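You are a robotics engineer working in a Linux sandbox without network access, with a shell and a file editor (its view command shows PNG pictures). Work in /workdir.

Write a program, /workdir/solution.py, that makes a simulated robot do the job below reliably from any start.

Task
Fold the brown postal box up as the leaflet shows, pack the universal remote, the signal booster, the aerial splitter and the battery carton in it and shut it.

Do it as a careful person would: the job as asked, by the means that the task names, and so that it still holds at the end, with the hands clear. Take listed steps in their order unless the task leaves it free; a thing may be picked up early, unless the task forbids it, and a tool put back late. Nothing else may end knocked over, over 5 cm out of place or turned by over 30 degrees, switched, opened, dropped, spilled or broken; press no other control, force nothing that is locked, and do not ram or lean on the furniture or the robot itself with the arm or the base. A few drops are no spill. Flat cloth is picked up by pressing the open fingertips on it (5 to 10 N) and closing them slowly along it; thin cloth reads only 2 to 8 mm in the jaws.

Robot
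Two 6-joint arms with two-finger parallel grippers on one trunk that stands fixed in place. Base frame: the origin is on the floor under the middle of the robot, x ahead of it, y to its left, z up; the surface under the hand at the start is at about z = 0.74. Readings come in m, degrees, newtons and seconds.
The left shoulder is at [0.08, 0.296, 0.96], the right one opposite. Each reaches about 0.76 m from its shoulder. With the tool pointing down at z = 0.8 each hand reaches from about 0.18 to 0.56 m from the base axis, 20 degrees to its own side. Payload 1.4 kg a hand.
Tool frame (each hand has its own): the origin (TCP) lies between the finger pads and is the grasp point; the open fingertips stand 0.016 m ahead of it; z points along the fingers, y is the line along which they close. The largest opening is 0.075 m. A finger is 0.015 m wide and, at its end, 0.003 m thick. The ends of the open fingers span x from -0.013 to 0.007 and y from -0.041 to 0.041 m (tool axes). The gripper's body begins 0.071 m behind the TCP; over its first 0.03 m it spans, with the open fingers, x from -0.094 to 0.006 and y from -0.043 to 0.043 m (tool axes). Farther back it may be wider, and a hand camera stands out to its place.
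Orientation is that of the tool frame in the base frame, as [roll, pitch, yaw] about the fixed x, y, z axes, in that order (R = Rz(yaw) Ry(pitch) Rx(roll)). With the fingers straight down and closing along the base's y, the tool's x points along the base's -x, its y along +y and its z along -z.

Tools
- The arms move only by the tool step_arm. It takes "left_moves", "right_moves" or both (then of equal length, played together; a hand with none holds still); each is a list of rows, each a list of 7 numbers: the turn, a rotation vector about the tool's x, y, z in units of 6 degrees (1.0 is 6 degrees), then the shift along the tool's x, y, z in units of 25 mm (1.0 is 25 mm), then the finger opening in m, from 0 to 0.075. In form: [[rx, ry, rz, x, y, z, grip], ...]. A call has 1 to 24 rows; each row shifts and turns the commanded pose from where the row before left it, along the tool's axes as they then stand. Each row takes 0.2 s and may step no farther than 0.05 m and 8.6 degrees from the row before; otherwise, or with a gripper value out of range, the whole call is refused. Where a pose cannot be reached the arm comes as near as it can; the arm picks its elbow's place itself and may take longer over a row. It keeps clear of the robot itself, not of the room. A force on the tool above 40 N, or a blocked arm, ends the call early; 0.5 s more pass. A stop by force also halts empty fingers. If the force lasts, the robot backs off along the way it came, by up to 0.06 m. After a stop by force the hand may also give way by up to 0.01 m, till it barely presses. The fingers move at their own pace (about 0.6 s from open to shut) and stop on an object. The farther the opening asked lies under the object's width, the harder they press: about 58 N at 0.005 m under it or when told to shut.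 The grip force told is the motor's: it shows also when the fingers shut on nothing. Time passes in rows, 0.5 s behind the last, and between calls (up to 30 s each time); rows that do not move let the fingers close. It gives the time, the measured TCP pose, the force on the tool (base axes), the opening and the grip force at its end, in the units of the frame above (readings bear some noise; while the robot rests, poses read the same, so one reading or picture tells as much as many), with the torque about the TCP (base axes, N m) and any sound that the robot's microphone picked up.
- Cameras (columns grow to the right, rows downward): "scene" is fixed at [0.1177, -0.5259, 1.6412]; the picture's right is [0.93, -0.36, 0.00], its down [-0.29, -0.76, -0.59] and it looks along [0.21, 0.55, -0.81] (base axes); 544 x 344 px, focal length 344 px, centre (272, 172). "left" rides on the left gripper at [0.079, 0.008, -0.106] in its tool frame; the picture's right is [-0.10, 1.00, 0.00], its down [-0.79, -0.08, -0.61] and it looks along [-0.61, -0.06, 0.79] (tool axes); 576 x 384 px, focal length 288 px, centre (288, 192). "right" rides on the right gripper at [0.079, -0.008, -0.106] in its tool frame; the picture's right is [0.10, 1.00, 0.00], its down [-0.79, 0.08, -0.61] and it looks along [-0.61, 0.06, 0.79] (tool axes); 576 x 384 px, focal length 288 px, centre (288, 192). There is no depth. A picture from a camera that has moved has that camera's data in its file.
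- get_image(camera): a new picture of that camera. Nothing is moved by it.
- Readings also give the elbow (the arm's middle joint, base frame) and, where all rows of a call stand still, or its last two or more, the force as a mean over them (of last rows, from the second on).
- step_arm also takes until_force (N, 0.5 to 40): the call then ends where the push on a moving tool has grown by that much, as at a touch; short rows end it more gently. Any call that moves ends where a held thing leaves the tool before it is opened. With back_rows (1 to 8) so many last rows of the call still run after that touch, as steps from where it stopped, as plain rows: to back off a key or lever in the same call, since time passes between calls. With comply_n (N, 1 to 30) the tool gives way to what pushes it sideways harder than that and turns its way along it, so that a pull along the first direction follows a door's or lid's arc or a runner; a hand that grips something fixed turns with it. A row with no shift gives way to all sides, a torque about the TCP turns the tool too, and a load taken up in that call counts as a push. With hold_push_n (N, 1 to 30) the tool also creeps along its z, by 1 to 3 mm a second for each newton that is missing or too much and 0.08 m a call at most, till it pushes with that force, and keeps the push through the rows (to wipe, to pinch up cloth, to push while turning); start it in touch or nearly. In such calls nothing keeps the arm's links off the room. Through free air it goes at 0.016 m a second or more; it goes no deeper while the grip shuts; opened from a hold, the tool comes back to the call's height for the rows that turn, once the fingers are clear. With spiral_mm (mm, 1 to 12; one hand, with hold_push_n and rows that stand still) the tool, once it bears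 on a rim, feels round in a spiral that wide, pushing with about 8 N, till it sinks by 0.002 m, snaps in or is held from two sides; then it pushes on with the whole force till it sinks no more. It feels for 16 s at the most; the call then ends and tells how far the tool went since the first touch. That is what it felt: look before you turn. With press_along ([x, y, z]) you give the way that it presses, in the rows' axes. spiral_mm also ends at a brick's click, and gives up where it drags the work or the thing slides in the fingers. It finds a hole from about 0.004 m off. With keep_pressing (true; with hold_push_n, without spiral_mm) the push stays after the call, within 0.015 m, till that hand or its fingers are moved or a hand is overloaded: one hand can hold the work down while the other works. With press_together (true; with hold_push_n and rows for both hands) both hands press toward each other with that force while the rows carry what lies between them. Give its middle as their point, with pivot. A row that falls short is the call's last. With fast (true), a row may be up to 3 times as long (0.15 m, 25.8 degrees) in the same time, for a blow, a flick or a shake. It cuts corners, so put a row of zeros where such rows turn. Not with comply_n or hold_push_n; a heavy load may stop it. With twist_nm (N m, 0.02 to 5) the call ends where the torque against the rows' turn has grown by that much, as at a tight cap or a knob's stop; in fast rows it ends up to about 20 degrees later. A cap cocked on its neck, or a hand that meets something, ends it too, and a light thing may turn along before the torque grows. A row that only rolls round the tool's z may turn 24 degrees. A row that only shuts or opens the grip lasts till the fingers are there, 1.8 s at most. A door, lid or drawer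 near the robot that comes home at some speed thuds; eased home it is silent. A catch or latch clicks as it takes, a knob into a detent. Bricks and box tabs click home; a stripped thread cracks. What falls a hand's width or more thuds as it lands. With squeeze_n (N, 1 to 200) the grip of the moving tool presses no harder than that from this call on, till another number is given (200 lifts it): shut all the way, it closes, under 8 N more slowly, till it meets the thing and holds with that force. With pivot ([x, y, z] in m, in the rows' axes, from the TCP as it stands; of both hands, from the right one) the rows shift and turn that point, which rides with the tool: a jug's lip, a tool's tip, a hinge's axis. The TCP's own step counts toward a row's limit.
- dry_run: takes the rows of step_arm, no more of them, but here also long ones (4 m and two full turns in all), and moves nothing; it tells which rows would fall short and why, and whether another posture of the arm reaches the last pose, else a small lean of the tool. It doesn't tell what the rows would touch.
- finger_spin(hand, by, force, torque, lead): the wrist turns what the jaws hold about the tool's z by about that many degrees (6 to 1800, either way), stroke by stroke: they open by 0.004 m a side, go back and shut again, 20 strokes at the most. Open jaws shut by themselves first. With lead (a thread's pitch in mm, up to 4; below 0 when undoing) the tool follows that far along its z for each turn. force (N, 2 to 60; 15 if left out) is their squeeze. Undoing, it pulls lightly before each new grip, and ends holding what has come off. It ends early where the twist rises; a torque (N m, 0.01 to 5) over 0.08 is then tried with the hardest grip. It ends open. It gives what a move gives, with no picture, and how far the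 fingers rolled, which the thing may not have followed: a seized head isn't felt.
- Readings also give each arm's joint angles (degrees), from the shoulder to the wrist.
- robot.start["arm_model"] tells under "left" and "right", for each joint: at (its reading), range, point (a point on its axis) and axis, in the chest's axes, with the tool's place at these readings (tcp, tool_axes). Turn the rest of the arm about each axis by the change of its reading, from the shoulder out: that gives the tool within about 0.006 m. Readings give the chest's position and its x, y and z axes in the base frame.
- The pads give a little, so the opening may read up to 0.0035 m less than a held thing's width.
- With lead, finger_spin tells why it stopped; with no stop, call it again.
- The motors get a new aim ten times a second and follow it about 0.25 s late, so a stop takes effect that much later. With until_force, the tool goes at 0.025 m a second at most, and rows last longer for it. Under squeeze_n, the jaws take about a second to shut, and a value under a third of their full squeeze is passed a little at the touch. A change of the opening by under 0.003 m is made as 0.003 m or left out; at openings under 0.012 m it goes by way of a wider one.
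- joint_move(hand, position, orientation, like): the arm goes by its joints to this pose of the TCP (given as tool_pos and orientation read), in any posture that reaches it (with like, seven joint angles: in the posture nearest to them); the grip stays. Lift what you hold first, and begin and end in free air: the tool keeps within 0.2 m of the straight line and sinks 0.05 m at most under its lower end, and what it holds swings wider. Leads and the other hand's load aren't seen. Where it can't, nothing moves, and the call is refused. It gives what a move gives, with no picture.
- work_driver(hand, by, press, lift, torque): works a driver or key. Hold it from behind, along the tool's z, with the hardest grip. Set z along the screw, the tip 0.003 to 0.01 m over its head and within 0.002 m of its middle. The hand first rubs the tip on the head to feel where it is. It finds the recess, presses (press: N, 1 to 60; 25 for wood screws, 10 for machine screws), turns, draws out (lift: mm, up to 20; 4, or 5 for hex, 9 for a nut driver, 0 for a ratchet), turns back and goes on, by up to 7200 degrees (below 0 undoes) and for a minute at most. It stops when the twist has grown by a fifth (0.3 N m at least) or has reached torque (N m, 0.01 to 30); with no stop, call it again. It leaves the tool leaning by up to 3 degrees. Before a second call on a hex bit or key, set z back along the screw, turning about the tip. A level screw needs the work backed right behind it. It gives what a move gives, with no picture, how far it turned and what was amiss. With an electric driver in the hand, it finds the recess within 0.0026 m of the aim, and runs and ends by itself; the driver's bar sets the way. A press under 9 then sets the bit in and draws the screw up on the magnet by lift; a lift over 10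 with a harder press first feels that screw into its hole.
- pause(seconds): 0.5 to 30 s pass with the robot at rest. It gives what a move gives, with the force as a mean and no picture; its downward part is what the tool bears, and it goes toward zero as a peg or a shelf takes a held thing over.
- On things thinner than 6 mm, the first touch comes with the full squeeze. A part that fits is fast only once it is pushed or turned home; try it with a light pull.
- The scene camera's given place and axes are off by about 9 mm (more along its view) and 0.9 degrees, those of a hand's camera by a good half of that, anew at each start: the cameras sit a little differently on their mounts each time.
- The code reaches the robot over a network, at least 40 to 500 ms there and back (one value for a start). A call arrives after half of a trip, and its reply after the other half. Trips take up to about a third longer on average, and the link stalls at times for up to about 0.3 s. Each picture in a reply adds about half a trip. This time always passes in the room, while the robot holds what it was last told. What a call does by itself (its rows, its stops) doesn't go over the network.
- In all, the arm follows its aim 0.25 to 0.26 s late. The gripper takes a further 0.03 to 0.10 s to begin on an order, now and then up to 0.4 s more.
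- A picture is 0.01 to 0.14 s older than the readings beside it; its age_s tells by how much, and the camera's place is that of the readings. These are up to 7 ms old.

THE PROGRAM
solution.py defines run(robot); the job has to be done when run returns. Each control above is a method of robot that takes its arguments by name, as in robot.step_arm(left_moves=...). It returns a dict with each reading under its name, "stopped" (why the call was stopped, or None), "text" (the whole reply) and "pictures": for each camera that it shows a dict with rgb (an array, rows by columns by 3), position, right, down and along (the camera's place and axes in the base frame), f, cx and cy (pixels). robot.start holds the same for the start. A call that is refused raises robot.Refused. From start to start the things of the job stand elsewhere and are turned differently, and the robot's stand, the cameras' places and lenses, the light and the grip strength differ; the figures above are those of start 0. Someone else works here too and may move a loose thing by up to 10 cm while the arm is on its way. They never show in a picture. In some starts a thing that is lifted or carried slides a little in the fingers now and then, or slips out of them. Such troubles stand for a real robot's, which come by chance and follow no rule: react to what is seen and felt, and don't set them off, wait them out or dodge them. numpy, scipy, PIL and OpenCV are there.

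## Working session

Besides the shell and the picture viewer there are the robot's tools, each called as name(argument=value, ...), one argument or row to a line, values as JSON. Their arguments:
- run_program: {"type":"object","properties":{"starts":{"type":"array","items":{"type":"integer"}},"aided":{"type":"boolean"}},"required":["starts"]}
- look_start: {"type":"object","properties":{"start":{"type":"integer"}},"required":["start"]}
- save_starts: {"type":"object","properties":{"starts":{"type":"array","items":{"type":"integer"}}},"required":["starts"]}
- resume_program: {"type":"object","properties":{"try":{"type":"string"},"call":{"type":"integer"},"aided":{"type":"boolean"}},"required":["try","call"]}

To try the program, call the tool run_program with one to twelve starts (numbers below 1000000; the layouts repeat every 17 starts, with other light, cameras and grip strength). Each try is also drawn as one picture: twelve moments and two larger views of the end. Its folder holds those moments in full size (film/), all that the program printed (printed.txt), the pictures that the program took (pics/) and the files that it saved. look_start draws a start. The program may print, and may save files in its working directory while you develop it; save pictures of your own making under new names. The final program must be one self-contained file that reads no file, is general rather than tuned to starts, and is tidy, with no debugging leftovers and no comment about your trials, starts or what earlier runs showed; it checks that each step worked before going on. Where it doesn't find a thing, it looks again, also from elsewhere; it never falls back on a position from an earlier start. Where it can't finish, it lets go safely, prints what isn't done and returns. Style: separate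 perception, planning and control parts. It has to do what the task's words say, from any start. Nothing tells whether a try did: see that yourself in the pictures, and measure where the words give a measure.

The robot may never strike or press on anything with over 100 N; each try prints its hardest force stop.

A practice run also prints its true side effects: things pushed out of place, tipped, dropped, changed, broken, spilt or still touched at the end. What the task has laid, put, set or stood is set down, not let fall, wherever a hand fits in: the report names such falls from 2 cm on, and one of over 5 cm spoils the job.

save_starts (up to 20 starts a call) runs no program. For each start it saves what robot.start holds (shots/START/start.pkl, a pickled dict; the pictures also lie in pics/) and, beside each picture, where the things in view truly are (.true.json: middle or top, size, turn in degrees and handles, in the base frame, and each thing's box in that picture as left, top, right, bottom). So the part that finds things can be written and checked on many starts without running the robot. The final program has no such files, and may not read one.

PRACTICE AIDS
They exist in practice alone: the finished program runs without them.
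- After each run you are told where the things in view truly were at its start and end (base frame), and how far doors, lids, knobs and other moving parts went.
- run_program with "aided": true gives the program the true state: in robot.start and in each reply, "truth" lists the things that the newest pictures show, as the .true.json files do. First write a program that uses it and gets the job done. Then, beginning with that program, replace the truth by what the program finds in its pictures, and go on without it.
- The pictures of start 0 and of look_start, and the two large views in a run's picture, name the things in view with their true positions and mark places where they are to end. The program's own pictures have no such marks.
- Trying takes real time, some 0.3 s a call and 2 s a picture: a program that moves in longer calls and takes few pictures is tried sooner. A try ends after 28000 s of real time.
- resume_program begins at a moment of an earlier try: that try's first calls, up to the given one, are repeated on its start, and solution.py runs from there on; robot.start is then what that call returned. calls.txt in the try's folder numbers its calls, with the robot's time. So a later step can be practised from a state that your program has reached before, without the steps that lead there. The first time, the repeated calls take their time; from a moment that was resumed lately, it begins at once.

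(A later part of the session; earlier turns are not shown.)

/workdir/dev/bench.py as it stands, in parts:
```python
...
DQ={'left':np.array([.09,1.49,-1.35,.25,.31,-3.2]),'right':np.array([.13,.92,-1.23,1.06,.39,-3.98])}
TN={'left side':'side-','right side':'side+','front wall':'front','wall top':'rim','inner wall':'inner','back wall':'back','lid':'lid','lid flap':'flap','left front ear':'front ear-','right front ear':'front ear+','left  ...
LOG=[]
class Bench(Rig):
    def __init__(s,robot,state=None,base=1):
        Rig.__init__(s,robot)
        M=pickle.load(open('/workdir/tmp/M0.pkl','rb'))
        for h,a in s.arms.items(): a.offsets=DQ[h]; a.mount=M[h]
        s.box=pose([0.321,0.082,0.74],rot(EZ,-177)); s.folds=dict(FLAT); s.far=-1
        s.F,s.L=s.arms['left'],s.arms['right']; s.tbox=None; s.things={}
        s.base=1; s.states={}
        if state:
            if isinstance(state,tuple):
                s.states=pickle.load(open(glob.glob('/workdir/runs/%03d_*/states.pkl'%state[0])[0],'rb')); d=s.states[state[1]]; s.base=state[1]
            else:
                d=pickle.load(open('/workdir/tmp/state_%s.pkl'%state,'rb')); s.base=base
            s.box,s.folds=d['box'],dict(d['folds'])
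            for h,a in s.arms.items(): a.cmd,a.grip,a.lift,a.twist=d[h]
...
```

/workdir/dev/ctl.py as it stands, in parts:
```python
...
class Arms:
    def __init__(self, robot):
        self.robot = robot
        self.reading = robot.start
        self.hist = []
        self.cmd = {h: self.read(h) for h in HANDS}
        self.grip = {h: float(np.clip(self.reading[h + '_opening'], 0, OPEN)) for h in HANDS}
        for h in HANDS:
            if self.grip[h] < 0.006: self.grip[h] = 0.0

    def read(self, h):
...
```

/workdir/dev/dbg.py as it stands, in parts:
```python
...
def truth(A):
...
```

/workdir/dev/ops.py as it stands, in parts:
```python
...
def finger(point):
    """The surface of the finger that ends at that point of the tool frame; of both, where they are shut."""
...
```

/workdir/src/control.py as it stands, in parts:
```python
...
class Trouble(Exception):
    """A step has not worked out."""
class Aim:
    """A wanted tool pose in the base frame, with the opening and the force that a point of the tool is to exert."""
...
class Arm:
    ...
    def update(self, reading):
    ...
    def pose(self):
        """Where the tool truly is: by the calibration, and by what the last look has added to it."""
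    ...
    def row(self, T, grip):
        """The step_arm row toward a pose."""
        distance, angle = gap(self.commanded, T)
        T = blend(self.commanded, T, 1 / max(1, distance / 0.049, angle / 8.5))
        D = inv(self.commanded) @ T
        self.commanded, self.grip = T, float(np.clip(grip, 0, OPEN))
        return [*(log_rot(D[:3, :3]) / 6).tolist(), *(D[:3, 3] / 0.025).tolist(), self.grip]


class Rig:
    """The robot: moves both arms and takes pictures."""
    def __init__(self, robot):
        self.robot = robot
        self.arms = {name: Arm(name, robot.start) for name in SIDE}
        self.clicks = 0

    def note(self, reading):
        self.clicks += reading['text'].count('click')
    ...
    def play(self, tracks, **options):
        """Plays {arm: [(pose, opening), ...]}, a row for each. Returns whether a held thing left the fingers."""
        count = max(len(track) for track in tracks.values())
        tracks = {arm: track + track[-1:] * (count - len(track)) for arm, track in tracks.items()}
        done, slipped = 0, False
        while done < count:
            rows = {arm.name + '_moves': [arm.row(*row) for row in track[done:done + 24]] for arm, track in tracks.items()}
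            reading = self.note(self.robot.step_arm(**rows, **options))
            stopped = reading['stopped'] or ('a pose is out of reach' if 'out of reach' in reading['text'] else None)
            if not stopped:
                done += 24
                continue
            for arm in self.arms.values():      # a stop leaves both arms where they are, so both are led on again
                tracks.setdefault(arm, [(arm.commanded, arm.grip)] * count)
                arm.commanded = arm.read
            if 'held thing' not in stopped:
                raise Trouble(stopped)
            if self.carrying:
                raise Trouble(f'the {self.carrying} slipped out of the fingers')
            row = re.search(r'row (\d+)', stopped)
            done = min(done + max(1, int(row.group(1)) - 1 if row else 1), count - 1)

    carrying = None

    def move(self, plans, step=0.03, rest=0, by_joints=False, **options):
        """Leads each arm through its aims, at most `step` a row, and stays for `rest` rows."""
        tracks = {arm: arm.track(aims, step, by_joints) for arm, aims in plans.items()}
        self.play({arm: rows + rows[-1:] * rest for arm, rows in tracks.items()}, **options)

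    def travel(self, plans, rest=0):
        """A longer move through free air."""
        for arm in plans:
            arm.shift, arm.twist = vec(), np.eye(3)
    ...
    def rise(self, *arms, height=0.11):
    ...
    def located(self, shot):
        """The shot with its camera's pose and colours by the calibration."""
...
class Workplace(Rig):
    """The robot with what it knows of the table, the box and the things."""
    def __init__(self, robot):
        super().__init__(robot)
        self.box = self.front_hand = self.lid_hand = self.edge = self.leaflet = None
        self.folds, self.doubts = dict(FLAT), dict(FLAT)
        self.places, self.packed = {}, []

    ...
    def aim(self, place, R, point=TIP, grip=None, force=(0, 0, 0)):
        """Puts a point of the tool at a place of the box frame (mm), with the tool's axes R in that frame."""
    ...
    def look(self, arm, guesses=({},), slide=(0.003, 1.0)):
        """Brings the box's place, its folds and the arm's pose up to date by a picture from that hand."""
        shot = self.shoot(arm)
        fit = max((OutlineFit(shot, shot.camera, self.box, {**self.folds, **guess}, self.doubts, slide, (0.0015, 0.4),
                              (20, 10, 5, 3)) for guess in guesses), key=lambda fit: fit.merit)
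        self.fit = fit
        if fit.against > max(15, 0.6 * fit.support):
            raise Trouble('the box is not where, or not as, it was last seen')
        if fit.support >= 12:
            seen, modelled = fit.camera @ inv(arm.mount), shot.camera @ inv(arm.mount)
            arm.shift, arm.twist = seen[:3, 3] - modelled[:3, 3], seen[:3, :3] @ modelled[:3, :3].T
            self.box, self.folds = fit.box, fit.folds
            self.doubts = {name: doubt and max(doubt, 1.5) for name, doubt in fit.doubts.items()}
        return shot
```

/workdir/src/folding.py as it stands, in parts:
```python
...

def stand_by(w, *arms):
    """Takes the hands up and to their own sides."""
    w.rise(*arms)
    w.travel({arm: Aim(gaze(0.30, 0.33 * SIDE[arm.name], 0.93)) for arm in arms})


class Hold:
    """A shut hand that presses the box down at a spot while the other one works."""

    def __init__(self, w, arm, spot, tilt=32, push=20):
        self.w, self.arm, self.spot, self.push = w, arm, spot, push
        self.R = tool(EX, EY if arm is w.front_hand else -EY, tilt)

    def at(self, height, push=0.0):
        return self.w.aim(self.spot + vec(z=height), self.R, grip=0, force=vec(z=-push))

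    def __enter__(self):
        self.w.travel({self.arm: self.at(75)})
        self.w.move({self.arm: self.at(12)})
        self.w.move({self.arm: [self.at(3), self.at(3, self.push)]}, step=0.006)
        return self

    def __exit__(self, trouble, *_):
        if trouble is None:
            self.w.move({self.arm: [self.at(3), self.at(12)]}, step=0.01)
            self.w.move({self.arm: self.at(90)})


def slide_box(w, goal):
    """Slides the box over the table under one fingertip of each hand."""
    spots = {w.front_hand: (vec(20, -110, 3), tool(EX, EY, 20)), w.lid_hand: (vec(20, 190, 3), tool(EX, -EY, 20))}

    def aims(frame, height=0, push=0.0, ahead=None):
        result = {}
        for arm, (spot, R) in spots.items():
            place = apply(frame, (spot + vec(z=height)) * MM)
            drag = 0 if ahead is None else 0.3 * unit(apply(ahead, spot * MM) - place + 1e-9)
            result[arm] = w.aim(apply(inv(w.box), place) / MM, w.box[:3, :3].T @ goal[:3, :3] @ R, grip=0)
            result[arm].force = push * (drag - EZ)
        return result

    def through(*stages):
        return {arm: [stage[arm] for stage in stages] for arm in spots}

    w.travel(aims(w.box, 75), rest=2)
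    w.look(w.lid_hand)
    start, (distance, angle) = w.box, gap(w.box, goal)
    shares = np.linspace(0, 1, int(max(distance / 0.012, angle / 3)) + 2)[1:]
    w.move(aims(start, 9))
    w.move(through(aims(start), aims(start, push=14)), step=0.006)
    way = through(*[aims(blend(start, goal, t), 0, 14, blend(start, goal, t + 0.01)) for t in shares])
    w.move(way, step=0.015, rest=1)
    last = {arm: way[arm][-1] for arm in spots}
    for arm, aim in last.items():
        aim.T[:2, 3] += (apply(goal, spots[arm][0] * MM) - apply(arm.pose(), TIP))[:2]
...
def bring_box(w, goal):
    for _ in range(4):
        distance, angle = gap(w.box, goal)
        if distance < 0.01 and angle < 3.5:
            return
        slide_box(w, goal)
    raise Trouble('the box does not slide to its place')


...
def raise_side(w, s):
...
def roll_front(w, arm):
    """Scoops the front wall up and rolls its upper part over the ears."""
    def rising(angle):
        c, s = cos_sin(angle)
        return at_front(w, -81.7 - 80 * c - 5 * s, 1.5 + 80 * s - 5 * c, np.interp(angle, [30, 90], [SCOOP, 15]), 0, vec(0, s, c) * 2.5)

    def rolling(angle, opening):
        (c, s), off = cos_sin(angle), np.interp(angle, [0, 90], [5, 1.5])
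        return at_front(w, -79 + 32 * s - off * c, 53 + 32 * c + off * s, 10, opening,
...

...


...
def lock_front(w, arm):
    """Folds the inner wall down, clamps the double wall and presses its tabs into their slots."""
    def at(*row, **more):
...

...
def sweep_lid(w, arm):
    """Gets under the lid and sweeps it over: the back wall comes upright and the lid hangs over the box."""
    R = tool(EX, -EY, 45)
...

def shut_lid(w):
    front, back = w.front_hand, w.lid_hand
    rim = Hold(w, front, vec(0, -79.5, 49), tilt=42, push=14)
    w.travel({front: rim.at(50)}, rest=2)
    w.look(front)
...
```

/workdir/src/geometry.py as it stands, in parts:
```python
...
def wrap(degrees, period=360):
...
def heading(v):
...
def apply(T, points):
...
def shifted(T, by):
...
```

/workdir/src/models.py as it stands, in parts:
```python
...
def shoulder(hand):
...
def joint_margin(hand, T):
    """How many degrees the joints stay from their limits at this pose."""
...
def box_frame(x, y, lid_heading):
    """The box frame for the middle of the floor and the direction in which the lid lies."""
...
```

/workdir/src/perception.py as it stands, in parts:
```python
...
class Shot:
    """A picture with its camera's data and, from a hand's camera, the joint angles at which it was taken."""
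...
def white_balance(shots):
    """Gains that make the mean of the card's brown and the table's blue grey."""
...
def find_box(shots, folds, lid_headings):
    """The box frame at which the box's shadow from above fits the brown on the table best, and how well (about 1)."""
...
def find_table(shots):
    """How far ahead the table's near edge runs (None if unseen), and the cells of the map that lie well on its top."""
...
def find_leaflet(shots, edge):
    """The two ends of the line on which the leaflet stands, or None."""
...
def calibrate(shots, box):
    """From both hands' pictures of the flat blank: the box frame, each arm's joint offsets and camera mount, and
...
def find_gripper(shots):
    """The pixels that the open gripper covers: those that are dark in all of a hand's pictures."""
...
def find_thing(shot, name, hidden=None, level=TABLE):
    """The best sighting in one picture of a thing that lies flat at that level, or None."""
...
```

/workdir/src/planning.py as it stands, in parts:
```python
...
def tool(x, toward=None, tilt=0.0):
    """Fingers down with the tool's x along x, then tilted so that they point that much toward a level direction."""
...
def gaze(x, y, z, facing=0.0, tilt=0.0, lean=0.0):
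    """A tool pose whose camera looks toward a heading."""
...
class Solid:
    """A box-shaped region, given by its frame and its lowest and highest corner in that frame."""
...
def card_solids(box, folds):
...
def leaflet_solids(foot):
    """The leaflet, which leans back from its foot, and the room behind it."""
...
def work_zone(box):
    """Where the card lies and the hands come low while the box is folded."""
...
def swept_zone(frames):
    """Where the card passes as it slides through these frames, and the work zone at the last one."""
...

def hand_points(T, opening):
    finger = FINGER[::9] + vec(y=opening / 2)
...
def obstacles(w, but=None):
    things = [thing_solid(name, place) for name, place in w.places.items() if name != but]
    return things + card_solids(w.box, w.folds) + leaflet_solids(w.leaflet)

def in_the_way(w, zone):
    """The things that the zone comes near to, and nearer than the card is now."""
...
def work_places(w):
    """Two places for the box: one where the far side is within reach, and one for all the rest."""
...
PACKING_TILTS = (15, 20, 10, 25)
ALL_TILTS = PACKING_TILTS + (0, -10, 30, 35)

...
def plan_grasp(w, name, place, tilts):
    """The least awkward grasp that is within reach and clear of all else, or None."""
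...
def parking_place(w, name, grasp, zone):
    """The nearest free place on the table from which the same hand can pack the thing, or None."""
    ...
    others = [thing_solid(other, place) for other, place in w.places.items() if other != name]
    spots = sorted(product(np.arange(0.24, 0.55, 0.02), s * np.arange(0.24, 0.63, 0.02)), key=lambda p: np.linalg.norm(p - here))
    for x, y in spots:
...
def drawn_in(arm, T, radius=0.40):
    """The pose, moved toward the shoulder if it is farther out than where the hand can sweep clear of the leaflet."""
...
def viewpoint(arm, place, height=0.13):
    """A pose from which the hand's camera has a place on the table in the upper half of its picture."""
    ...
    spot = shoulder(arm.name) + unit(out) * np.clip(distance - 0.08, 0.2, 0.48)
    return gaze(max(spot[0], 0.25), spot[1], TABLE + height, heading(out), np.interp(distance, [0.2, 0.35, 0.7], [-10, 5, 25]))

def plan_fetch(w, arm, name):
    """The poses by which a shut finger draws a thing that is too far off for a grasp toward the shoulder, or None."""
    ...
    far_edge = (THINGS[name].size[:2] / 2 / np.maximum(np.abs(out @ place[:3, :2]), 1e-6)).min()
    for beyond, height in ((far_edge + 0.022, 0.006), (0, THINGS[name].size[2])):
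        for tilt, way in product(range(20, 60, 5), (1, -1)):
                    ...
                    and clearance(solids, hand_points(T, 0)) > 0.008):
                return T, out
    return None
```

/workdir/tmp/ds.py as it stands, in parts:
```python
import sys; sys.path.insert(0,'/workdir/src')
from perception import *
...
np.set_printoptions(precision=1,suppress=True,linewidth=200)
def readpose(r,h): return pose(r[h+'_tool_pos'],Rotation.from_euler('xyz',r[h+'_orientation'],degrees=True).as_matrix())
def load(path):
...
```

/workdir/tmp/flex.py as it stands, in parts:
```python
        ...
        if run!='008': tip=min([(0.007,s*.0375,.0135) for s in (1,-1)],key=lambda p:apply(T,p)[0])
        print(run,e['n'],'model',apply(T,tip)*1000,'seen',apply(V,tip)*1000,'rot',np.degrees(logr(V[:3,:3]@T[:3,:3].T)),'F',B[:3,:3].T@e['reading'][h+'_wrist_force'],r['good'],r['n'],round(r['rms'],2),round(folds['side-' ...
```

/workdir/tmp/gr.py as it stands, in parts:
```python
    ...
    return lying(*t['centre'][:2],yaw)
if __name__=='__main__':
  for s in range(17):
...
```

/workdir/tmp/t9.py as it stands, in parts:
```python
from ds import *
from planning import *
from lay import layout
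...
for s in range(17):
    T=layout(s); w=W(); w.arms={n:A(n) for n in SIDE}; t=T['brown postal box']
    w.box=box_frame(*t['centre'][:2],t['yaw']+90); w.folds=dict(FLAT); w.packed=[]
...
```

```bash
cd /workdir && cat > src/surveying.py <<'EOF'
from planning import *

# ======================================================================================================================
# Steps: looking the table over
# ======================================================================================================================

# Views are given for the left hand, as x, y, z, facing, tilt and lean; the close ones from the middle of the blank.
WIDE_VIEWS = ((0.27, 0.36, 1.0, 30, -7, 0), (0.28, 0.27, 1.0, -50, -7, 0))
FAR_VIEWS = ((0.30, 0.31, 0.93, 5, 20, 0),)
SPARE_VIEWS = ((0.30, 0.30, 0.92, -30, 22, 0), (0.26, 0.42, 0.92, 60, 5, 0), (0.38, 0.36, 0.98, 10, 5, 0))
CLOSE_VIEWS = ((-0.06, 0.10, 0.12, -75, 10, 0), (-0.08, 0.13, 0.10, 0, 0, -35), (-0.08, 0.03, 0.20, -15, 0, 0),
               (-0.11, 0.0, 0.08, 0, -8, 0), (-0.04, -0.03, 0.10, -10, 15, -30), (-0.04, -0.03, 0.09, 55, 15, 0),
               (-0.07, 0.05, 0.10, 0, 5, 20))
STAND_BY = (0.29, 0.35, 0.94, 0, 0, 0)


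def view(arm, x, y, z, facing, tilt, lean):
    s = SIDE[arm.name]
    return gaze(x, s * y, z, s * facing, tilt, s * lean)


def reach(w, arm, aim, rest=0):
    """Travels to an aim, going straight in and out where the hand is far from the shoulder."""
    way = [drawn_in(arm, T) for T in (arm.pose(), aim.T) if gap(T, drawn_in(arm, T))[0] > 0.02]
    if gap(arm.pose(), aim.T)[0] < 0.15:
        way = []
    w.travel({arm: [Aim(shifted(T, vec(z=max(0, TABLE + 0.11 - T[2, 3]))), aim.grip) for T in way] + [aim]}, rest)


def stand_by(w, *arms):
    """Takes the hands up and to their own sides."""
    for arm in arms:
        if gap(arm.pose(), view(arm, *STAND_BY))[0] > 0.02:
            w.rise(arm)
            reach(w, arm, Aim(view(arm, *STAND_BY)))


def look_around(w, views):
    shots = []
    for row in views:
        w.travel({arm: Aim(view(arm, *row), OPEN) for arm in w.arms.values()}, rest=3)
        shots += [w.shoot(arm) for arm in w.arms.values()]
    return shots


def balance(w, shots):
    for arm in w.arms.values():
        arm.gains = white_balance([shot for shot in shots if shot.name == arm.name])
    for shot in shots:
        w.located(shot)


def note_things(w, shots, names):
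    """Notes where these things are seen best. Returns those that are not seen."""
    missing = []
    for name in names:
        sightings = [find_thing(shot, name, w.arms[shot.name].hidden) for shot in shots]
        best = max(filter(None, sightings), key=lambda sighting: sighting.quality, default=None)
        if best and best.quality > 1.5:
            w.places[name] = best.place
        else:
            w.places.pop(name, None)
            missing.append(name)
    return missing


def search(w, names, shots=()):
    """Finds the things in the pictures at hand, or in new ones from more and more places."""
    for views in (WIDE_VIEWS + FAR_VIEWS, SPARE_VIEWS):
        names = note_things(w, shots, names)
        if not names:
            return
        stand_by(w, *w.arms.values())
        shots = look_around(w, views)
    names = note_things(w, shots, names)
    if names:
        raise Trouble('cannot find the ' + ' and the '.join(names))


def survey(w):
    """Finds the blank, calibrates both arms on it and finds everything else."""
    arms = list(w.arms.values())
    shots = look_around(w, FAR_VIEWS + WIDE_VIEWS)
    balance(w, shots)
    scene = Shot('scene', w.robot.get_image(camera='scene')['pictures']['scene'])
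    scene.gains = white_balance([scene])
    box, score = find_box(shots + [scene], FLAT, range(0, 360, 4))
    if score < 0.6:
        raise Trouble('cannot find the flat box')
    x, y, _ = apply(box, vec(y=0.07))
    for arm in arms:
        stand_by(w, *arms)
        for dx, dy, dz, *angles in CLOSE_VIEWS:
            T = view(arm, np.clip(x + dx, 0.28, 0.345), np.clip(y * SIDE[arm.name] + dy, -0.03, 0.3), TABLE + dz, *angles)
            if joint_margin(arm.name, T) > 3:
                w.travel({arm: Aim(T)}, rest=3)
                shots.append(w.shoot(arm))
    stand_by(w, *arms)

    for arm in arms:
        arm.offsets, arm.mount = np.zeros(6), arm.given_mount
    balance(w, shots)
    w.box, calibrations, agreeing = calibrate(shots, box)
    if agreeing < 6:
        raise Trouble('the pictures of the flat box do not agree')
    for arm in arms:
        arm.offsets, arm.mount = calibrations[arm.name]
        arm.hidden = find_gripper([shot for shot in shots if shot.name == arm.name])
    w.front_hand, w.lid_hand = sorted(arms, key=lambda arm: SIDE[arm.name] * w.box[1, 1])
    shots = [w.located(shot) for shot in shots]
    w.edge, w.table = find_table(shots)
    if w.edge is None:
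        raise Trouble("cannot find the table's edge")
    w.leaflet = find_leaflet(shots, w.edge)
    search(w, THINGS, shots)
    w.far_place, w.near_place = work_places(w)


def find_box_again(w, guesses=({},)):
    """Finds the box and its folds after it may have been moved or a step has gone wrong."""
    shots = look_around(w, WIDE_VIEWS)
    w.box, _ = find_box(shots, w.folds, heading(w.box[:, 1]) + np.arange(-48, 49, 3))
    for arm, y, slide in ((w.lid_hand, 150, (0.02, 4.0)), (w.front_hand, -20, (0.006, 1.5))):
        x, y, _ = apply(w.box, vec(y=y) * MM)
        w.travel({arm: Aim(view(arm, np.clip(x - 0.06, 0.28, 0.38), max(y * SIDE[arm.name], 0), TABLE + 0.2, -15, 0, 0))}, rest=3)
        w.look(arm, guesses, slide)
        stand_by(w, arm)
EOF
cat > src/handling.py <<'EOF'
from surveying import *

# ======================================================================================================================
# Steps: moving and packing the things
# ======================================================================================================================

CARRY = 0.068


def nearest_arm(w, place):
    return w.arms['left' if place[1, 3] > 0 else 'right']


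def sight(w, arm, name, level=TABLE):
    """A sighting of a thing from where the hand is, turned the way round in which it was last known, or None."""
    seen = find_thing(w.shoot(arm), name, arm.hidden, level)
    if seen is None or seen.quality < 1.5:
        return None
    if seen.place[:, 0] @ w.places[name][:, 0] < 0:
        seen.place = seen.place @ pose(vec(), rot(EZ, 180))
    return seen


def locate(w, name):
    """Looks at a thing from close by, searching for it if it is not where it was."""
    for _ in range(2):
        if name not in w.places:
            search(w, [name])
        arm = nearest_arm(w, w.places[name])
        stand_by(w, w.other(arm))
        w.rise(arm)
        reach(w, arm, Aim(viewpoint(arm, w.places[name]), OPEN), rest=3)
        seen = sight(w, arm, name)
        if seen:
            w.places[name] = seen.place
            return
        del w.places[name]
    raise Trouble(f'cannot see the {name} from close by')


def let_go(w, arm, opening):
    """Opens the jaws under the gentle squeeze, and only then lifts that limit."""
    w.carrying = None
    w.play({arm: [(arm.commanded, opening)] * 4})
    w.play({arm: [(arm.commanded, opening)]}, squeeze_n=200)


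def pick_up(w, name, grasp):
    """Returns whether the thing was where it had been seen and is now held."""
    arm, thing, place = grasp.arm, THINGS[name], w.places[name]
    stand_by(w, w.other(arm))
    reach(w, arm, Aim(grasp.at(place, 0.09), OPEN))
    w.move({arm: Aim(grasp.at(place, 0.045))}, rest=3)
    seen = sight(w, arm, name)
    if seen is None or gap(seen.place, place)[0] > 0.015 or gap(seen.place, place)[1] > 12:
        return False
    if seen.share > 0.7 and seen.overlap > 0.85:
        place = seen.place
    w.move({arm: [Aim(grasp.at(place, 0.03), grasp.opening), Aim(grasp.at(place))]}, step=0.01, rest=2)
    w.move({arm: Aim(grasp.at(place), 0)}, rest=3, squeeze_n=thing.squeeze)
    if not -0.006 < arm.opening - thing.size[1] < 0.004:
        let_go(w, arm, grasp.opening)
        return False
    w.carrying = name
    w.move({arm: Aim(grasp.at(place, 0.015))}, step=0.01)
    grasp.askew = 0
    return True


def carry(w, arm, goal, height):
    """Carries the held thing at a height to above a tool pose, straight in and out where that is far off."""
    start = arm.pose()
    way = [start, drawn_in(arm, start), drawn_in(arm, goal), goal] if gap(start, goal)[0] > 0.15 else [start, goal]
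    w.move({arm: [Aim(shifted(T, vec(z=goal[2, 3] + height - T[2, 3]))) for T in way]}, step=0.035, rest=2)
    if arm.opening < THINGS[w.carrying].size[1] - 0.007:
        raise Trouble(f'the {w.carrying} slipped out of the fingers')


def fetch(w, name):
    """Draws a thing that is beyond any grasp nearer with a shut finger."""
    arm = nearest_arm(w, w.places[name])
    plan = plan_fetch(w, arm, name)
    if plan is None:
        raise Trouble(f'the {name} is out of reach')
    T, out, push = plan
    reach(w, arm, Aim(shifted(T, vec(z=0.045)), 0))
    w.move({arm: [Aim(T), Aim(T, force=-push * EZ)]}, step=0.008, rest=2)
    w.move({arm: [Aim(shifted(T, -d * out), force=-push * (EZ + 0.4 * out)) for d in np.arange(0.01, 0.145, 0.01)]}, rest=1)
    w.move({arm: [Aim(shifted(T, vec(z=z) - d * out)) for d, z in ((0.14, 0), (0.135, 0.02), (0.135, 0.1))]})
    w.places[name] = shifted(w.places[name], -0.11 * out)


def set_aside(w, name, zone):
    """Moves a thing to a free place outside the zone, from which it can be packed."""
    for _ in range(5):
        locate(w, name)
        grasp = plan_grasp(w, name, w.places[name], ALL_TILTS)
        if grasp is None:
            fetch(w, name)
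            continue
        arm, goal = grasp.arm, parking_place(w, name, grasp, zone)
        if goal is None:
            raise Trouble(f'there is no room to put the {name} aside')
        if pick_up(w, name, grasp):
            carry(w, arm, grasp.at(goal), 0.035 if w.folds == FLAT else CARRY)
            w.move({arm: Aim(grasp.at(goal, -0.001))}, step=0.01, rest=2)
            let_go(w, arm, THINGS[name].size[1] + 0.016)
            w.places[name] = goal
            w.move({arm: Aim(grasp.at(goal, CARRY))})
            return
    raise Trouble(f'cannot take hold of the {name}')


def put_in_box(w, name, grasp):
    arm, thing = grasp.arm, THINGS[name]

    def at(aside, height):
        spot = apply(w.box, vec(thing.slot[0] + aside, thing.slot[1], CARD) * MM)
        return grasp.at(pose(spot, rot(EZ, heading(w.box[:, 0]) - grasp.turn)), height)

    carry(w, arm, at(thing.nudge, 0), CARRY)
    w.look(arm)
    w.move({arm: [Aim(at(thing.nudge, height)) for height in (CARRY, 0.004)] + [Aim(at(0, 0.002)), Aim(at(0, -0.001))]},
           step=0.01, rest=2)
    let_go(w, arm, thing.size[1] + 0.005)
    w.places[name] = pose(apply(w.box, vec(*thing.slot, CARD) * MM), rot(EZ, heading(w.box[:, 0])))
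    w.packed.append(name)
    w.move({arm: [Aim(at(0, 0.03)), Aim(at(0, 0.06))]}, step=0.012)
    w.move({arm: Aim(at(0, 0.1), OPEN)}, rest=2)
    seen = sight(w, arm, name, TABLE + CARD * MM)
    if seen:
        w.places[name] = seen.place


def pack(w, name):
    for _ in range(5):
        locate(w, name)
        grasp = plan_grasp(w, name, w.places[name], PACKING_TILTS)
        if grasp is None and plan_grasp(w, name, w.places[name], ALL_TILTS) is None:
            fetch(w, name)
        elif grasp is None:
            set_aside(w, name, work_zone(w.box))
        elif pick_up(w, name, grasp):
            put_in_box(w, name, grasp)
            return
    raise Trouble(f'cannot take hold of the {name}')
EOF
cat > src/job.py <<'EOF'
from folding import *

# ======================================================================================================================
# The job
# ======================================================================================================================


def settle(w, *places):
    """Clears the way through these places and slides the box to the first of them."""
    zone = swept_zone([w.box, *places])
    for name in in_the_way(w, zone):
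        set_aside(w, name, zone)
        stand_by(w, *w.arms.values())
    bring_box(w, places[0])


def far_side(w):
    settle(w, w.far_place, w.near_place)
    raise_side(w, -1)


def at_near_place(step, *arguments):
    def run_there(w):
        settle(w, w.near_place)
        step(w, *arguments)
    return run_there


STEPS = [('looking the table over', survey),
         ('raising the far side', far_side),
         ('raising the near side', at_near_place(raise_side, 1)),
         ('folding the ears in', at_near_place(fold_ears)),
         ('squaring the sides', at_near_place(square_sides)),
         ('folding and locking the front wall', at_near_place(fold_front)),
         ("folding the lid's near wing", at_near_place(fold_wing, 1)),
         ("folding the lid's far wing", at_near_place(fold_wing, -1)),
         ("folding the lid's flap", at_near_place(fold_flap)),
         *((f'packing the {name}', lambda w, name=name: pack(w, name)) for name in THINGS),
         ('shutting the lid', at_near_place(shut_lid))]
EOF
python3 - <<'EOF'
p='/workdir/src/folding.py'; s=open(p).read()
s=s.replace("from planning import *","from handling import *")
a=s.index("def stand_by"); b=s.index("class Hold")
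s=s[:a]+s[b:]
s=s.replace("spots = {w.front_hand: (vec(20, -110, 3), tool(EX, EY, 20)), w.lid_hand","spots = {w.front_hand: (vec(22, -32, 3), tool(EX, EY, 25)), w.lid_hand")
s=s.replace("    w.travel(aims(w.box, 75), rest=2)\n    w.look(w.lid_hand)\n    start,","    w.rise(*spots)\n    w.travel(aims(w.box, 75), rest=2)\n    w.look(w.lid_hand)\n    start,")
s=s.replace("        if distance < 0.01 and angle < 3.5:\n            return","        if distance < (0.01 if slid else 0.016) and angle < (3.5 if slid else 5):\n            return").replace("    for _ in range(4):\n        distance, angle = gap(w.box, goal)","    for slid in range(4):\n        distance, angle = gap(w.box, goal)")
s=s.replace("def shut_lid(w):\n    front, back = w.front_hand, w.lid_hand\n","def shut_lid(w):\n    front, back = w.front_hand, w.lid_hand\n    stand_by(w, back)\n")
open(p,'w').write(s)
p='/workdir/src/planning.py'; s=open(p).read()
s=s.replace("for beyond, height in ((far_edge + 0.022, 0.006), (0, THINGS[name].size[2])):","for beyond, height, push in ((far_edge + 0.022, 0.006, 0), (0, THINGS[name].size[2], 7)):").replace("return T, out\n","return T, out, push\n")
s=s.replace("ALL_TILTS = PACKING_TILTS + (0, -10, 30, 35)","ALL_TILTS = PACKING_TILTS + (0, -10, -20, -28, 30, 35)")
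s=s.replace("    return things + card_solids(w.box, w.folds) + leaflet_solids(w.leaflet)","    return things + card_solids(w.box, w.folds) + leaflet_solids(w.leaflet) + [TRUNK]")
s=s.replace("def hand_points","TRUNK = Solid(np.eye(4), (-0.1, -0.38, 0.82), (0.145, 0.38, 0.92))\n\n\ndef hand_points").replace(")))])\n\n\nTRUNK",")))])\nTRUNK")
s=s.replace("np.arange(0.24, 0.55, 0.02)","np.arange(0.29, 0.55, 0.02)")
s=s.replace("return gaze(max(spot[0], 0.25), spot[1], TABLE + height, heading(out), np.interp(distance, [0.2, 0.35, 0.7], [-10, 5, 25]))","return gaze(max(spot[0], 0.27), spot[1], TABLE + height, heading(out), np.interp(distance, [0.2, 0.35, 0.7], [-15, 3, 25]))")
open(p,'w').write(s)
p='/workdir/src/control.py'; s=open(p).read()
s=s.replace("        self.clicks = 0\n\n    def note","        self.clicks, self.carrying = 0, None\n\n    def other(self, arm):\n        return self.arms['left' if arm.name == 'right' else 'right']\n\n    def note").replace("    carrying = None\n\n","")
s=s.replace("self.box = self.front_hand = self.lid_hand = self.edge = self.leaflet = None","self.box = self.front_hand = self.lid_hand = self.far_place = self.near_place = None\n        self.edge = self.table = self.leaflet = None")
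s=s.replace("(20, 10, 5, 3)) for guess","reaches) for guess").replace("        shot = self.shoot(arm)\n        fit = max(","        shot, reaches = self.shoot(arm), (36, 28, 20, 10, 5, 3) if slide[0] > 0.005 else (20, 10, 5, 3)\n        fit = max(")
open(p,'w').write(s)
EOF
cat > dev/wrap.py <<'EOF'
"""Development wrapper: logs truth against what the program measures, saves states for resuming."""
import sys; sys.path.insert(0,'/workdir/src')
import pickle, traceback, time
from job import *
import control, job
np.set_printoptions(precision=1,suppress=True,linewidth=200)
NAMES={'inner wall':'inner','wall top':'rim','lid flap':'flap','front wall':'front','lid':'lid','back wall':'back'}
LOG=open('log.txt','w'); SHOTS=[]; STATES={}
def log(*a): print(*a,file=LOG,flush=True)
class Spy:
    def __init__(s,robot,base): s.r=robot; s.base=base; s.start=robot.start; s.Refused=robot.Refused; s.truth={}; s.w=None; s.t=0; s.fresh={}; s.fmax=0
    @property
    def n(s): return s.r._n-1+s.base
    def __getattr__(s,k):
        f=getattr(s.r,k)
        def call(**kw):
            w=s.w
            if w is not None and s.t:
                pass
            r=f(**kw); s.t=r.get('time',s.t)
            if r.get('truth'): s.fresh={t['name']:t for t in r['truth']}; s.truth.update(s.fresh)
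            if k=='step_arm':
                who=[x.name for x in traceback.extract_stack()[:-1] if 'src/' in x.filename and x.name not in('play','move','travel','<lambda>','run_there')][-2:]
                txt=''
                for h in SIDE:
                    if h+'_moves' in kw: txt+=' %s p%s F%s o%.1f'%(h[0],(np.array(r[h+'_tool_pos'])-[0,0,.74])*1000,np.array(r[h+'_wrist_force']).round(),r[h+'_opening']*1000)
                log(f'  [{s.n}] t{s.t:.0f}','/'.join(who),len(kw.get('left_moves') or kw['right_moves']),txt,r['stopped'] or '',r.get('sound') or '', r['text'][:300] if 'out of reach' in r['text'] else '')
            return r
        return call
def true_folds(w,fresh=True):
    T=w.robot.fresh if fresh else w.robot.truth; out={}; far='left' if np.linalg.det(w.box)>0 else 'right'
    for k,t in T.items():
        if 'now' not in t: continue
        k=k.replace('brown postal box ',''); a,_,b=k.partition(' ')
        out[(b.replace('lid ','')+('-' if a==far else '+')) if a in('left','right') else NAMES.get(k,k)]=t['now']
    return out
def true_box(w):
    t=w.robot.truth.get('brown postal box')
    return t and box_frame(*t['centre'][:2],t['yaw']+90)
def fs(d,keys=None): return ' '.join('%s=%.0f'%(k.replace('front ','f').replace('back ','b'),v) for k,v in d.items() if abs(v)>1 and (keys is None or k in keys))
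_look=Workplace.look
def look(w,arm,*a,**k):
    before=(w.box,dict(w.folds),dict(w.doubts))
    try: return _look(w,arm,*a,**k)
    finally:
        f=w.fit; tb=true_box(w); txt=''
        if tb is not None and hasattr(w,'gauge'):
            e=inv(w.gauge@tb)@w.box; txt='boxerr %s %.1f'%(e[:2,3]/MM,heading(e[:,0]))
        tf=true_folds(w); bad={k:w.folds[k] for k in tf if abs(tf[k]-w.folds[k])>5}
        log(f'  [{w.robot.n}] LOOK {arm.name[0]} sup {f.support} ag {f.against} shift',arm.shift/MM,'dbox',(inv(before[0])@w.box)[:2,3]/MM,txt,'| true',fs(tf),'| off',{k:round(v) for k,v in bad.items()})
        SHOTS[-1].ctx=before; SHOTS[-1].args=(a,k); SHOTS[-1].tf=tf
Workplace.look=look
_shoot=Rig.shoot
def shoot(w,arm):
    s=_shoot(w,arm); s.n=w.robot.n; s.truth=w.robot.fresh; SHOTS.append(s); return s
Rig.shoot=shoot
import handling
_sight=handling.sight
def sight(w,arm,name,*a):
    s=_sight(w,arm,name,*a); t=w.robot.truth.get(name)
    txt='none' if s is None else 'q%.1f ov%.2f sh%.2f moved %s'%(s.quality,s.overlap,s.share,(s.place[:2,3]-w.places[name][:2,3])/MM)
    if s is not None and t: txt+=' err %s'%((s.place[:3,3]-apply(w.gauge,t['centre']))[:2]/MM)
    log(f'  [{w.robot.n}] SIGHT {arm.name[0]} {name}',txt); return s
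handling.sight=sight
def save(w,key):
    r=w.robot; w.robot=None; f=getattr(w,'fit',None); w.fit=None
    STATES[key]=(r.n,pickle.dumps(w)); w.robot=r; w.fit=f
    pickle.dump(STATES,open('states.pkl','wb'))
def restore(robot,folder,key):
    n,blob=pickle.load(open(f'/workdir/runs/{folder}/states.pkl','rb'))[key]
    w=pickle.loads(blob); w.robot=Spy(robot,0); w.robot.base=n-w.robot.n; w.robot.w=w
    return w
def fresh(robot):
    w=Workplace(Spy(robot,0)); w.robot.w=w; return w
def report(w,tag):
    tb=true_box(w); txt=''
    if tb is not None and w.box is not None:
        if not hasattr(w,'gauge'): w.gauge=w.box@inv(tb)
        txt='box(%.0f,%.0f,%.0f) '%(*w.box[:2,3]/MM,heading(w.box[:,1]))+fs(true_folds(w,False))
        for n in w.packed:
            t=w.robot.truth[n]; txt+=' %s%s/%.0f'%(n[-4:],apply(inv(tb),t['centre'])/MM,wrap(t['yaw']-heading(tb[:,0]),90))
    log(f'== [{w.robot.n}] t{w.robot.t:.0f} {tag}:',txt)
    return txt
def dump():
    pickle.dump(SHOTS,open('shots.pkl','wb'))
def steps(w,first=0,last=99):
    k=first
    try:
        for k,(text,step) in list(enumerate(STEPS))[first:last+1]:
            save(w,k); step(w); txt=report(w,f'{k} {text}')
        save(w,k+1); print('OK',k,txt)
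    except Exception as e:
        print('FAILED',k,STEPS[k][0],repr(e),[(x.name,x.lineno) for x in traceback.extract_tb(e.__traceback__)[1:]]); log('FAILED',repr(e))
        if not isinstance(e,Trouble): traceback.print_exc(file=LOG)
    finally: dump()
EOF
cat > solution.py <<'EOF'
import sys; sys.path.insert(0,'/workdir/dev')
from wrap import *
def run(robot):
    steps(fresh(robot))
EOF
cd tmp && python3 t9.py | cut -c1-150 | sed -n '1p;13p;16p'; cd /tmp && python3 -c "
import sys; sys.path.insert(0,'/workdir/dev'); import wrap"
```

```text
0 far [32.  7.] near [38.5  3. ] [('spli', ('r', 0, 15, 75), [37.0, -38.0])] PACK [('cart', (-20, 15, 0.075), (0, 0), <planning.Grasp object at 0x7fe1
12 far [34.  5.] near [40.5  3. ] [('cart', ('l', 0, -20, 75), [29.0, 30.0])] PACK [] t 0.2 0.2
15 far [34.  5.] near [39.5  3. ] [('cart', ('l', 0, -10, 75), [37.0, 38.0]), ('spli', ('r', 0, 15, 75), [43.0, -38.0])] PACK [] t 0.1 0.4
```

run_program(
  starts=[0,1],
  aided=true,
)

```text
start 0: the program ran to its end; ended at 111 s after 76 calls; force stops 0; side effects: none; picture: runs/042_start0/film.png
truly, at the start (base frame, m): brown postal box middle [0.321, 0.082, 0.741], turned -177.0 degrees; universal remote middle [0.435, 0.46, 0.749], turned -163.0 degrees; brown postal box inside top [0.321, 0.081, 0.743], turned -177.0 degrees; signal booster middle [0.614, -0.173, 0.751], turned -76.0 degrees; aerial splitter middle [0.363, -0.322, 0.748], turned 140.0 degrees; battery carton middle [0.243, 0.437, 0.748], turned -157.0 degrees; brown postal box inner wall middle [0.312, 0.244, 0.741], turned to -0.0 degrees (shut 90.0, open 0.0); brown postal box wall top middle [0.314, 0.216, 0.741], turned to -0.0 degrees (shut 90.0, open 0.0); brown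 postal box lid flap middle [0.337, -0.221, 0.741], turned to 0.0 degrees (shut 90.0, open 0.0); brown postal box front wall middle [0.315, 0.188, 0.741], turned to -0.0 degrees (shut 90.0, open 0.0); brown postal box left front ear middle [0.441, 0.196, 0.741], turned to -0.0 degrees (shut 90.0, open 0.0); brown postal box right front ear middle [0.189, 0.183, 0.741], turned to -0.0 degrees (shut 90.0, open 0.0); brown postal box left side middle [0.447, 0.089, 0.741], turned to 0.0 degrees (shut 90.0, open 0.0); brown postal box right side middle [0.195, 0.075, 0.741], turned to 0.0 degrees (shut 90.0, open 0.0); brown postal box right lid wing middle [0.217, -0.134, 0.741], turned to 0.0 degrees (shut 90.0, open 0.0); brown postal box lid middle [0.332, -0.125, 0.741], turned to 0.0 degrees (shut 90.0, open 0.0)
truly, at the end (base frame, m): brown postal box middle [0.321, 0.082, 0.741], turned -177.0 degrees; universal remote middle [0.435, 0.46, 0.749], turned -163.0 degrees; brown postal box inside top [0.321, 0.081, 0.743], turned -177.0 degrees; signal booster middle [0.614, -0.173, 0.751], turned -76.0 degrees; aerial splitter middle [0.363, -0.322, 0.748], turned 140.0 degrees; battery carton middle [0.243, 0.437, 0.748], turned -157.0 degrees; brown postal box lid flap middle [0.337, -0.221, 0.741], turned to 0.0 degrees (shut 90.0, open 0.0); brown postal box lid middle [0.332, -0.125, 0.741], turned to 0.0 degrees (shut 90.0, open 0.0); brown postal box inner wall middle [0.312, 0.244, 0.741], turned to -0.0 degrees (shut 90.0, open 0.0); brown postal box left lid wing middle [0.448, -0.122, 0.741], turned to 0.0 degrees (shut 90.0, open 0.0); brown postal box wall top middle [0.314, 0.216, 0.741], turned to -0.0 degrees (shut 90.0, open 0.0); brown postal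 box right lid wing middle [0.217, -0.134, 0.741], turned to 0.0 degrees (shut 90.0, open 0.0); brown postal box front wall middle [0.315, 0.188, 0.741], turned to -0.0 degrees (shut 90.0, open 0.0); brown postal box right front ear middle [0.189, 0.183, 0.741], turned to -0.0 degrees (shut 90.0, open 0.0); brown postal box left front ear middle [0.441, 0.196, 0.741], turned to -0.0 degrees (shut 90.0, open 0.0); brown postal box back wall middle [0.327, -0.024, 0.741], turned to -0.0 degrees (shut 90.0, open 0.0)
truly, parts that move: brown postal box inner wall turns from 90 (shut) to 0 (open) degrees: -0 at the start, -0 to -0 on the way, -0 at the end; brown postal box wall top turns from 90 (shut) to 0 (open) degrees: -0 at the start, -0 to -0 on the way, -0 at the end; brown postal box lid flap turns from 90 (shut) to 0 (open) degrees: 0 at the start, 0 to 0 on the way, 0 at the end; brown postal box front wall turns from 90 (shut) to 0 (open) degrees: -0 at the start, -0 to -0 on the way, -0 at the end; brown postal box left front ear turns from 90 (shut) to 0 (open) degrees: -0 at the start, -0 to -0 on the way, -0 at the end; brown postal box right front ear turns from 90 (shut) to 0 (open) degrees: -0 at the start, -0 to -0 on the way, -0 at the end; brown postal box left side turns from 90 (shut) to 0 (open) degrees: 0 at the start, 0 to 0 on the way, 0 at the end; brown postal box right side turns from 90 (shut) to 0 (open) degrees: 0 at the start, 0 to 0 on the way, 0 at the end
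FAILED 1 raising the far side Trouble('cannot take hold of the aerial splitter') [('far_side', 18), ('settle', 12), ('set_aside', 111)]

start 1: the program ran to its end; ended at 75 s after 53 calls; force stops 0; side effects: none; picture: runs/042_start1/film.png
truly, at the start (base frame, m): brown postal box middle [0.376, 0.072, 0.741], turned 159.0 degrees; universal remote middle [0.28, 0.308, 0.749], turned 118.0 degrees; brown postal box inside top [0.375, 0.07, 0.743], turned 159.0 degrees; signal booster middle [0.454, -0.416, 0.751], turned 97.0 degrees; aerial splitter middle [0.278, -0.353, 0.748], turned 133.0 degrees; battery carton middle [0.478, 0.362, 0.748], turned -97.0 degrees; brown postal box lid middle [0.301, -0.121, 0.741], turned to 0.0 degrees (shut 90.0, open 0.0); brown postal box lid flap middle [0.266, -0.211, 0.741], turned to 0.0 degrees (shut 90.0, open 0.0); brown postal box left lid wing middle [0.408, -0.166, 0.741], turned to 0.0 degrees (shut 90.0, open 0.0); brown postal box back wall middle [0.337, -0.027, 0.741], turned to -0.0 degrees (shut 90.0, open 0.0); brown postal box right lid wing middle [0.192, -0.082, 0.741], turned to 0.0 degrees (shut 90.0, open 0.0); brown postal box left back ear middle [0.455, -0.072, 0.741], turned to 0.0 degrees (shut 90.0, open 0.0); brown postal box right back ear middle [0.22, 0.019, 0.741], turned to 0.0 degrees (shut 90.0, open 0.0); brown postal box right side middle [0.258, 0.118, 0.741], turned to 0.0 degrees (shut 90.0, open 0.0); brown postal box right front ear middle [0.297, 0.218, 0.741], turned to -0.0 degrees (shut 90.0, open 0.0); brown postal box left side middle [0.493, 0.026, 0.741], turned to 0.0 degrees (shut 90.0, open 0.0)
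truly, at the end (base frame, m): brown postal box middle [0.376, 0.072, 0.741], turned 159.0 degrees; universal remote middle [0.28, 0.308, 0.749], turned 118.0 degrees; signal booster middle [0.454, -0.416, 0.751], turned 97.0 degrees; aerial splitter middle [0.278, -0.353, 0.748], turned 133.0 degrees; battery carton middle [0.478, 0.362, 0.748], turned -97.0 degrees; brown postal box right front ear middle [0.297, 0.218, 0.741], turned to -0.0 degrees (shut 90.0, open 0.0); brown postal box inner wall middle [0.434, 0.222, 0.741], turned to -0.0 degrees (shut 90.0, open 0.0); brown postal box wall top middle [0.425, 0.197, 0.741], turned to -0.0 degrees (shut 90.0, open 0.0); brown postal box right side middle [0.258, 0.118, 0.741], turned to 0.0 degrees (shut 90.0, open 0.0); brown postal box front wall middle [0.414, 0.171, 0.741], turned to -0.0 degrees (shut 90.0, open 0.0); brown postal box lid flap middle [0.266, -0.211, 0.741], turned to 0.0 degrees (shut 90.0, open 0.0); brown postal box right back ear middle [0.22, 0.019, 0.741], turned to 0.0 degrees (shut 90.0, open 0.0); brown postal box left lid wing middle [0.408, -0.166, 0.741], turned to 0.0 degrees (shut 90.0, open 0.0); brown postal box lid middle [0.301, -0.121, 0.741], turned to 0.0 degrees (shut 90.0, open 0.0); brown postal box left front ear middle [0.532, 0.126, 0.741], turned to -0.0 degrees (shut 90.0, open 0.0); brown postal box back wall middle [0.337, -0.027, 0.741], turned to -0.0 degrees (shut 90.0, open 0.0)
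truly, parts that move: brown postal box lid turns from 90 (shut) to 0 (open) degrees: 0 at the start, 0 to 0 on the way, 0 at the end; brown postal box lid flap turns from 90 (shut) to 0 (open) degrees: 0 at the start, 0 to 0 on the way, 0 at the end; brown postal box left lid wing turns from 90 (shut) to 0 (open) degrees: 0 at the start, 0 to 0 on the way, 0 at the end; brown postal box back wall turns from 90 (shut) to 0 (open) degrees: -0 at the start, -0 to -0 on the way, -0 at the end; brown postal box right lid wing turns from 90 (shut) to 0 (open) degrees: 0 at the start, 0 to 0 on the way, 0 at the end; brown postal box left back ear turns from 90 (shut) to 0 (open) degrees: 0 at the start, 0 to 0 on the way, 0 at the end; brown postal box right back ear turns from 90 (shut) to 0 (open) degrees: 0 at the start, 0 to 0 on the way, 0 at the end; brown postal box right side turns from 90 (shut) to 0 (open) degrees: 0 at the start, 0 to 0 on the way, 0 at the end
FAILED 1 raising the far side Trouble('a pose is out of reach') [('far_side', 18), ('settle', 12), ('set_aside', 104), ('pick_up', 59), ('move', 124), ('play', 115)]
```

```bash
cd /workdir/runs; grep -A22 '^== ' 042_start0/log.txt | cut -c1-190 | head -16; echo; grep -A12 '^== ' 042_start1/log.txt | cut -c1-420
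```

```text
== [46] t63 0 looking the table over: box(319,81,-87) 
  [47] t72 locate/rise 1  r p[ 291.7 -349.6  203.7] F[-3. -0. -1.] o75.2   
  [48] t73 locate/reach 5  r p[ 282.2 -316.5  129.5] F[-1.  0.  2.] o75.2   
  [49] SIGHT r aerial splitter q2.0 ov0.51 sh1.00 moved [1.2 2. ] err [ 1.8 -0.2]
  [50] t76 pick_up/reach 8  r p[ 354.8 -325.6  109.4] F[-4.  2. -0.] o75.2   
  [51] t78 set_aside/pick_up 5  r p[ 357.7 -326.3   66.6] F[0. 1. 2.] o75.2   
  [52] SIGHT r aerial splitter none
  [53] t79 locate/rise 2  r p[ 362.7 -327.2  108.8] F[ 0.  0. -1.] o75.2   
  [54] t82 locate/reach 11  r p[ 285.1 -313.8  128.1] F[ 3. -1. -1.] o75.2   
  [55] SIGHT r aerial splitter q22.5 ov0.93 sh1.00 moved [-0.2 -1.3] err [ 1.5 -1.5]
  [56] t84 pick_up/reach 8  r p[ 354.8 -326.8  109.7] F[-2.  0.  0.] o75.2   
  [57] t86 set_aside/pick_up 5  r p[ 357.1 -326.5   65.9] F[0. 0. 2.] o75.2   
  [58] SIGHT r aerial splitter none
  [59] t87 locate/rise 2  r p[ 361.9 -327.7  108. ] F[ 0.  0. -1.] o75.2   
  [60] t90 locate/reach 11  r p[ 284.2 -314.   128.6] F[ 4. -1. -1.] o75.2   
  [61] SIGHT r aerial splitter q9.1 ov0.74 sh1.00 moved [ 0.2 -0.1] err [ 1.7 -1.6]

== [46] t60 0 looking the table over: box(378,58,-113) 
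  [47] t69 locate/rise 1  l p[292.3 350.  202.3] F[-0. -1.  1.] o75.0   
  [48] t70 locate/reach 5  l p[258.8 308.  135.6] F[ 1. -0.  1.] o75.0   
  [49] SIGHT l universal remote q68.5 ov0.95 sh1.00 moved [-0.9  1.3] err [-2.9  2.1]
  [50] t72 pick_up/reach 5  l p[268.2 305.  108.9] F[ 2.  0. -1.] o75.0   
  [51] t74 set_aside/pick_up 5  l p[272.2 305.2  65.9] F[-1.  0.  2.] o75.0   
  [52] SIGHT l universal remote q91.4 ov0.95 sh1.00 moved [7.2 2.9] err [4.3 5. ]
  [53] t75 set_aside/pick_up 8  l p[277.1 308.   22.6] F[-1. -0.  1.] o75.0   time: 75.4
left_tool_pos: [0.2771, 0.308, 0.7626]
left_orientation: [178.9, 12.1, -154.8]
left_wrist_force: [-0.8, -0.1, 1.4]
left_torque: [-0.04, 0.04, 0.0]
left_opening: 0.075
```

```bash
cd /workdir/runs && tail -32 042_start1/log.txt | grep -iv '^\(left\|right\|chest\)' | cut -c1-400; tail -3 042_start1/calls.txt | cut -c1-500; ls 042_start0/pics | tail -22 | head -12; cd ../tmp; cat > sv.py <<'EOF'
import sys; sys.path.insert(0,'/workdir/src')
from job import *
import pickle
np.set_printoptions(precision=1,suppress=True,linewidth=200)
def shots(run): return {s.n:s for s in pickle.load(open(f'/workdir/runs/{run}/shots.pkl','rb'))}
def state(run,k):
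    return pickle.loads(pickle.load(open(f'/workdir/runs/{run}/states.pkl','rb'))[k][1])
def tile(ims,cols,out,scale=1):
    ims=[cv2.resize(i,None,fx=scale,fy=scale,interpolation=cv2.INTER_AREA) for i in ims]
    while len(ims)%cols: ims.append(ims[0]*0)
    cv2.imwrite(out,np.vstack([np.hstack(ims[i:i+cols]) for i in range(0,len(ims),cols)])[...,::-1])
if __name__=='__main__':
    ims=[]
    for a in sys.argv[3:]:
        run,ns=a.split(':'); S=shots(run)
        for n in ns.split(','):
            im=S[int(n)].rgb.copy(); cv2.putText(im,f'{run[4:]} {n}',(5,18),0,.6,(255,255,0),2); ims.append(im)
    tile(ims,int(sys.argv[1]),'/workdir/tmp/v.png',float(sys.argv[2]))
EOF
python3 sv.py 2 0.9 042_start0:49,52,55 042_start1:52
```

```text
  [23] t28 survey 8  l p[302.9 -22.  104.1] F[ 3. -3. -1.] o75.0   
  [25] t31 survey 14  l p[302.6 -25.1  96.1] F[-1.  2.  0.] o75.0   
  [27] t34 survey 11  l p[280.3  55.8 103.2] F[ 1. -2. -1.] o75.0   
  [29] t35 stand_by/rise 1  l p[280.   56.  110.9] F[-0. -0. -2.] o75.0   
  [30] t37 stand_by/reach 9  l p[293.5 350.9 201.8] F[3. 0. 1.] o75.0   
  [31] t40 survey 13  r p[282.  -90.7 124.2] F[1. 0. 1.] o75.0   
  [33] t44 survey 14  r p[ 282.4 -121.6  101.5] F[ 2.  1. -1.] o75.0   
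  [35] t46 survey 8  r p[281.4 -18.1 205.1] F[-4. -4. -1.] o75.0   
  [37] t48 survey 6  r p[282.9  10.4  87.2] F[-2. -2.  1.] o75.0   
  [39] t50 survey 8  r p[303.8  32.9 104.1] F[ 2.  2. -1.] o75.0   
  [41] t54 survey 14  r p[302.6  34.2  96.8] F[-2. -3.  0.] o75.0   
  [43] t56 survey 11  r p[281.4 -36.2 104.8] F[-3. -2. -1.] o75.0   
  [45] t57 stand_by/rise 1  r p[281.8 -35.5 111.7] F[ 0.  1. -2.] o75.0   
  [46] t60 stand_by/reach 9  r p[ 292.  -349.4  202.5] F[ 3. -1.  1.] o75.0   
== [46] t60 0 looking the table over: box(378,58,-113) 
  [47] t69 locate/rise 1  l p[292.3 350.  202.3] F[-0. -1.  1.] o75.0   
  [48] t70 locate/reach 5  l p[258.8 308.  135.6] F[ 1. -0.  1.] o75.0   
  [49] SIGHT l universal remote q68.5 ov0.95 sh1.00 moved [-0.9  1.3] err [-2.9  2.1]
  [50] t72 pick_up/reach 5  l p[268.2 305.  108.9] F[ 2.  0. -1.] o75.0   
  [51] t74 set_aside/pick_up 5  l p[272.2 305.2  65.9] F[-1.  0.  2.] o75.0   
  [52] SIGHT l universal remote q91.4 ov0.95 sh1.00 moved [7.2 2.9] err [4.3 5. ]
  [53] t75 set_aside/pick_up 8  l p[277.1 308.   22.6] F[-1. -0.  1.] o75.0   time: 75.4
lef
FAILED Trouble('a pose is out of reach')
51 73.5 s step_arm
52 73.6 s get_image
53 75.4 s step_arm
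052_right.json
052_right.png
059_right.json
059_right.png
063_right.json
063_right.png
066_right.json
066_right.png
070_right.json
070_right.png
074_right.json
074_right.png
```

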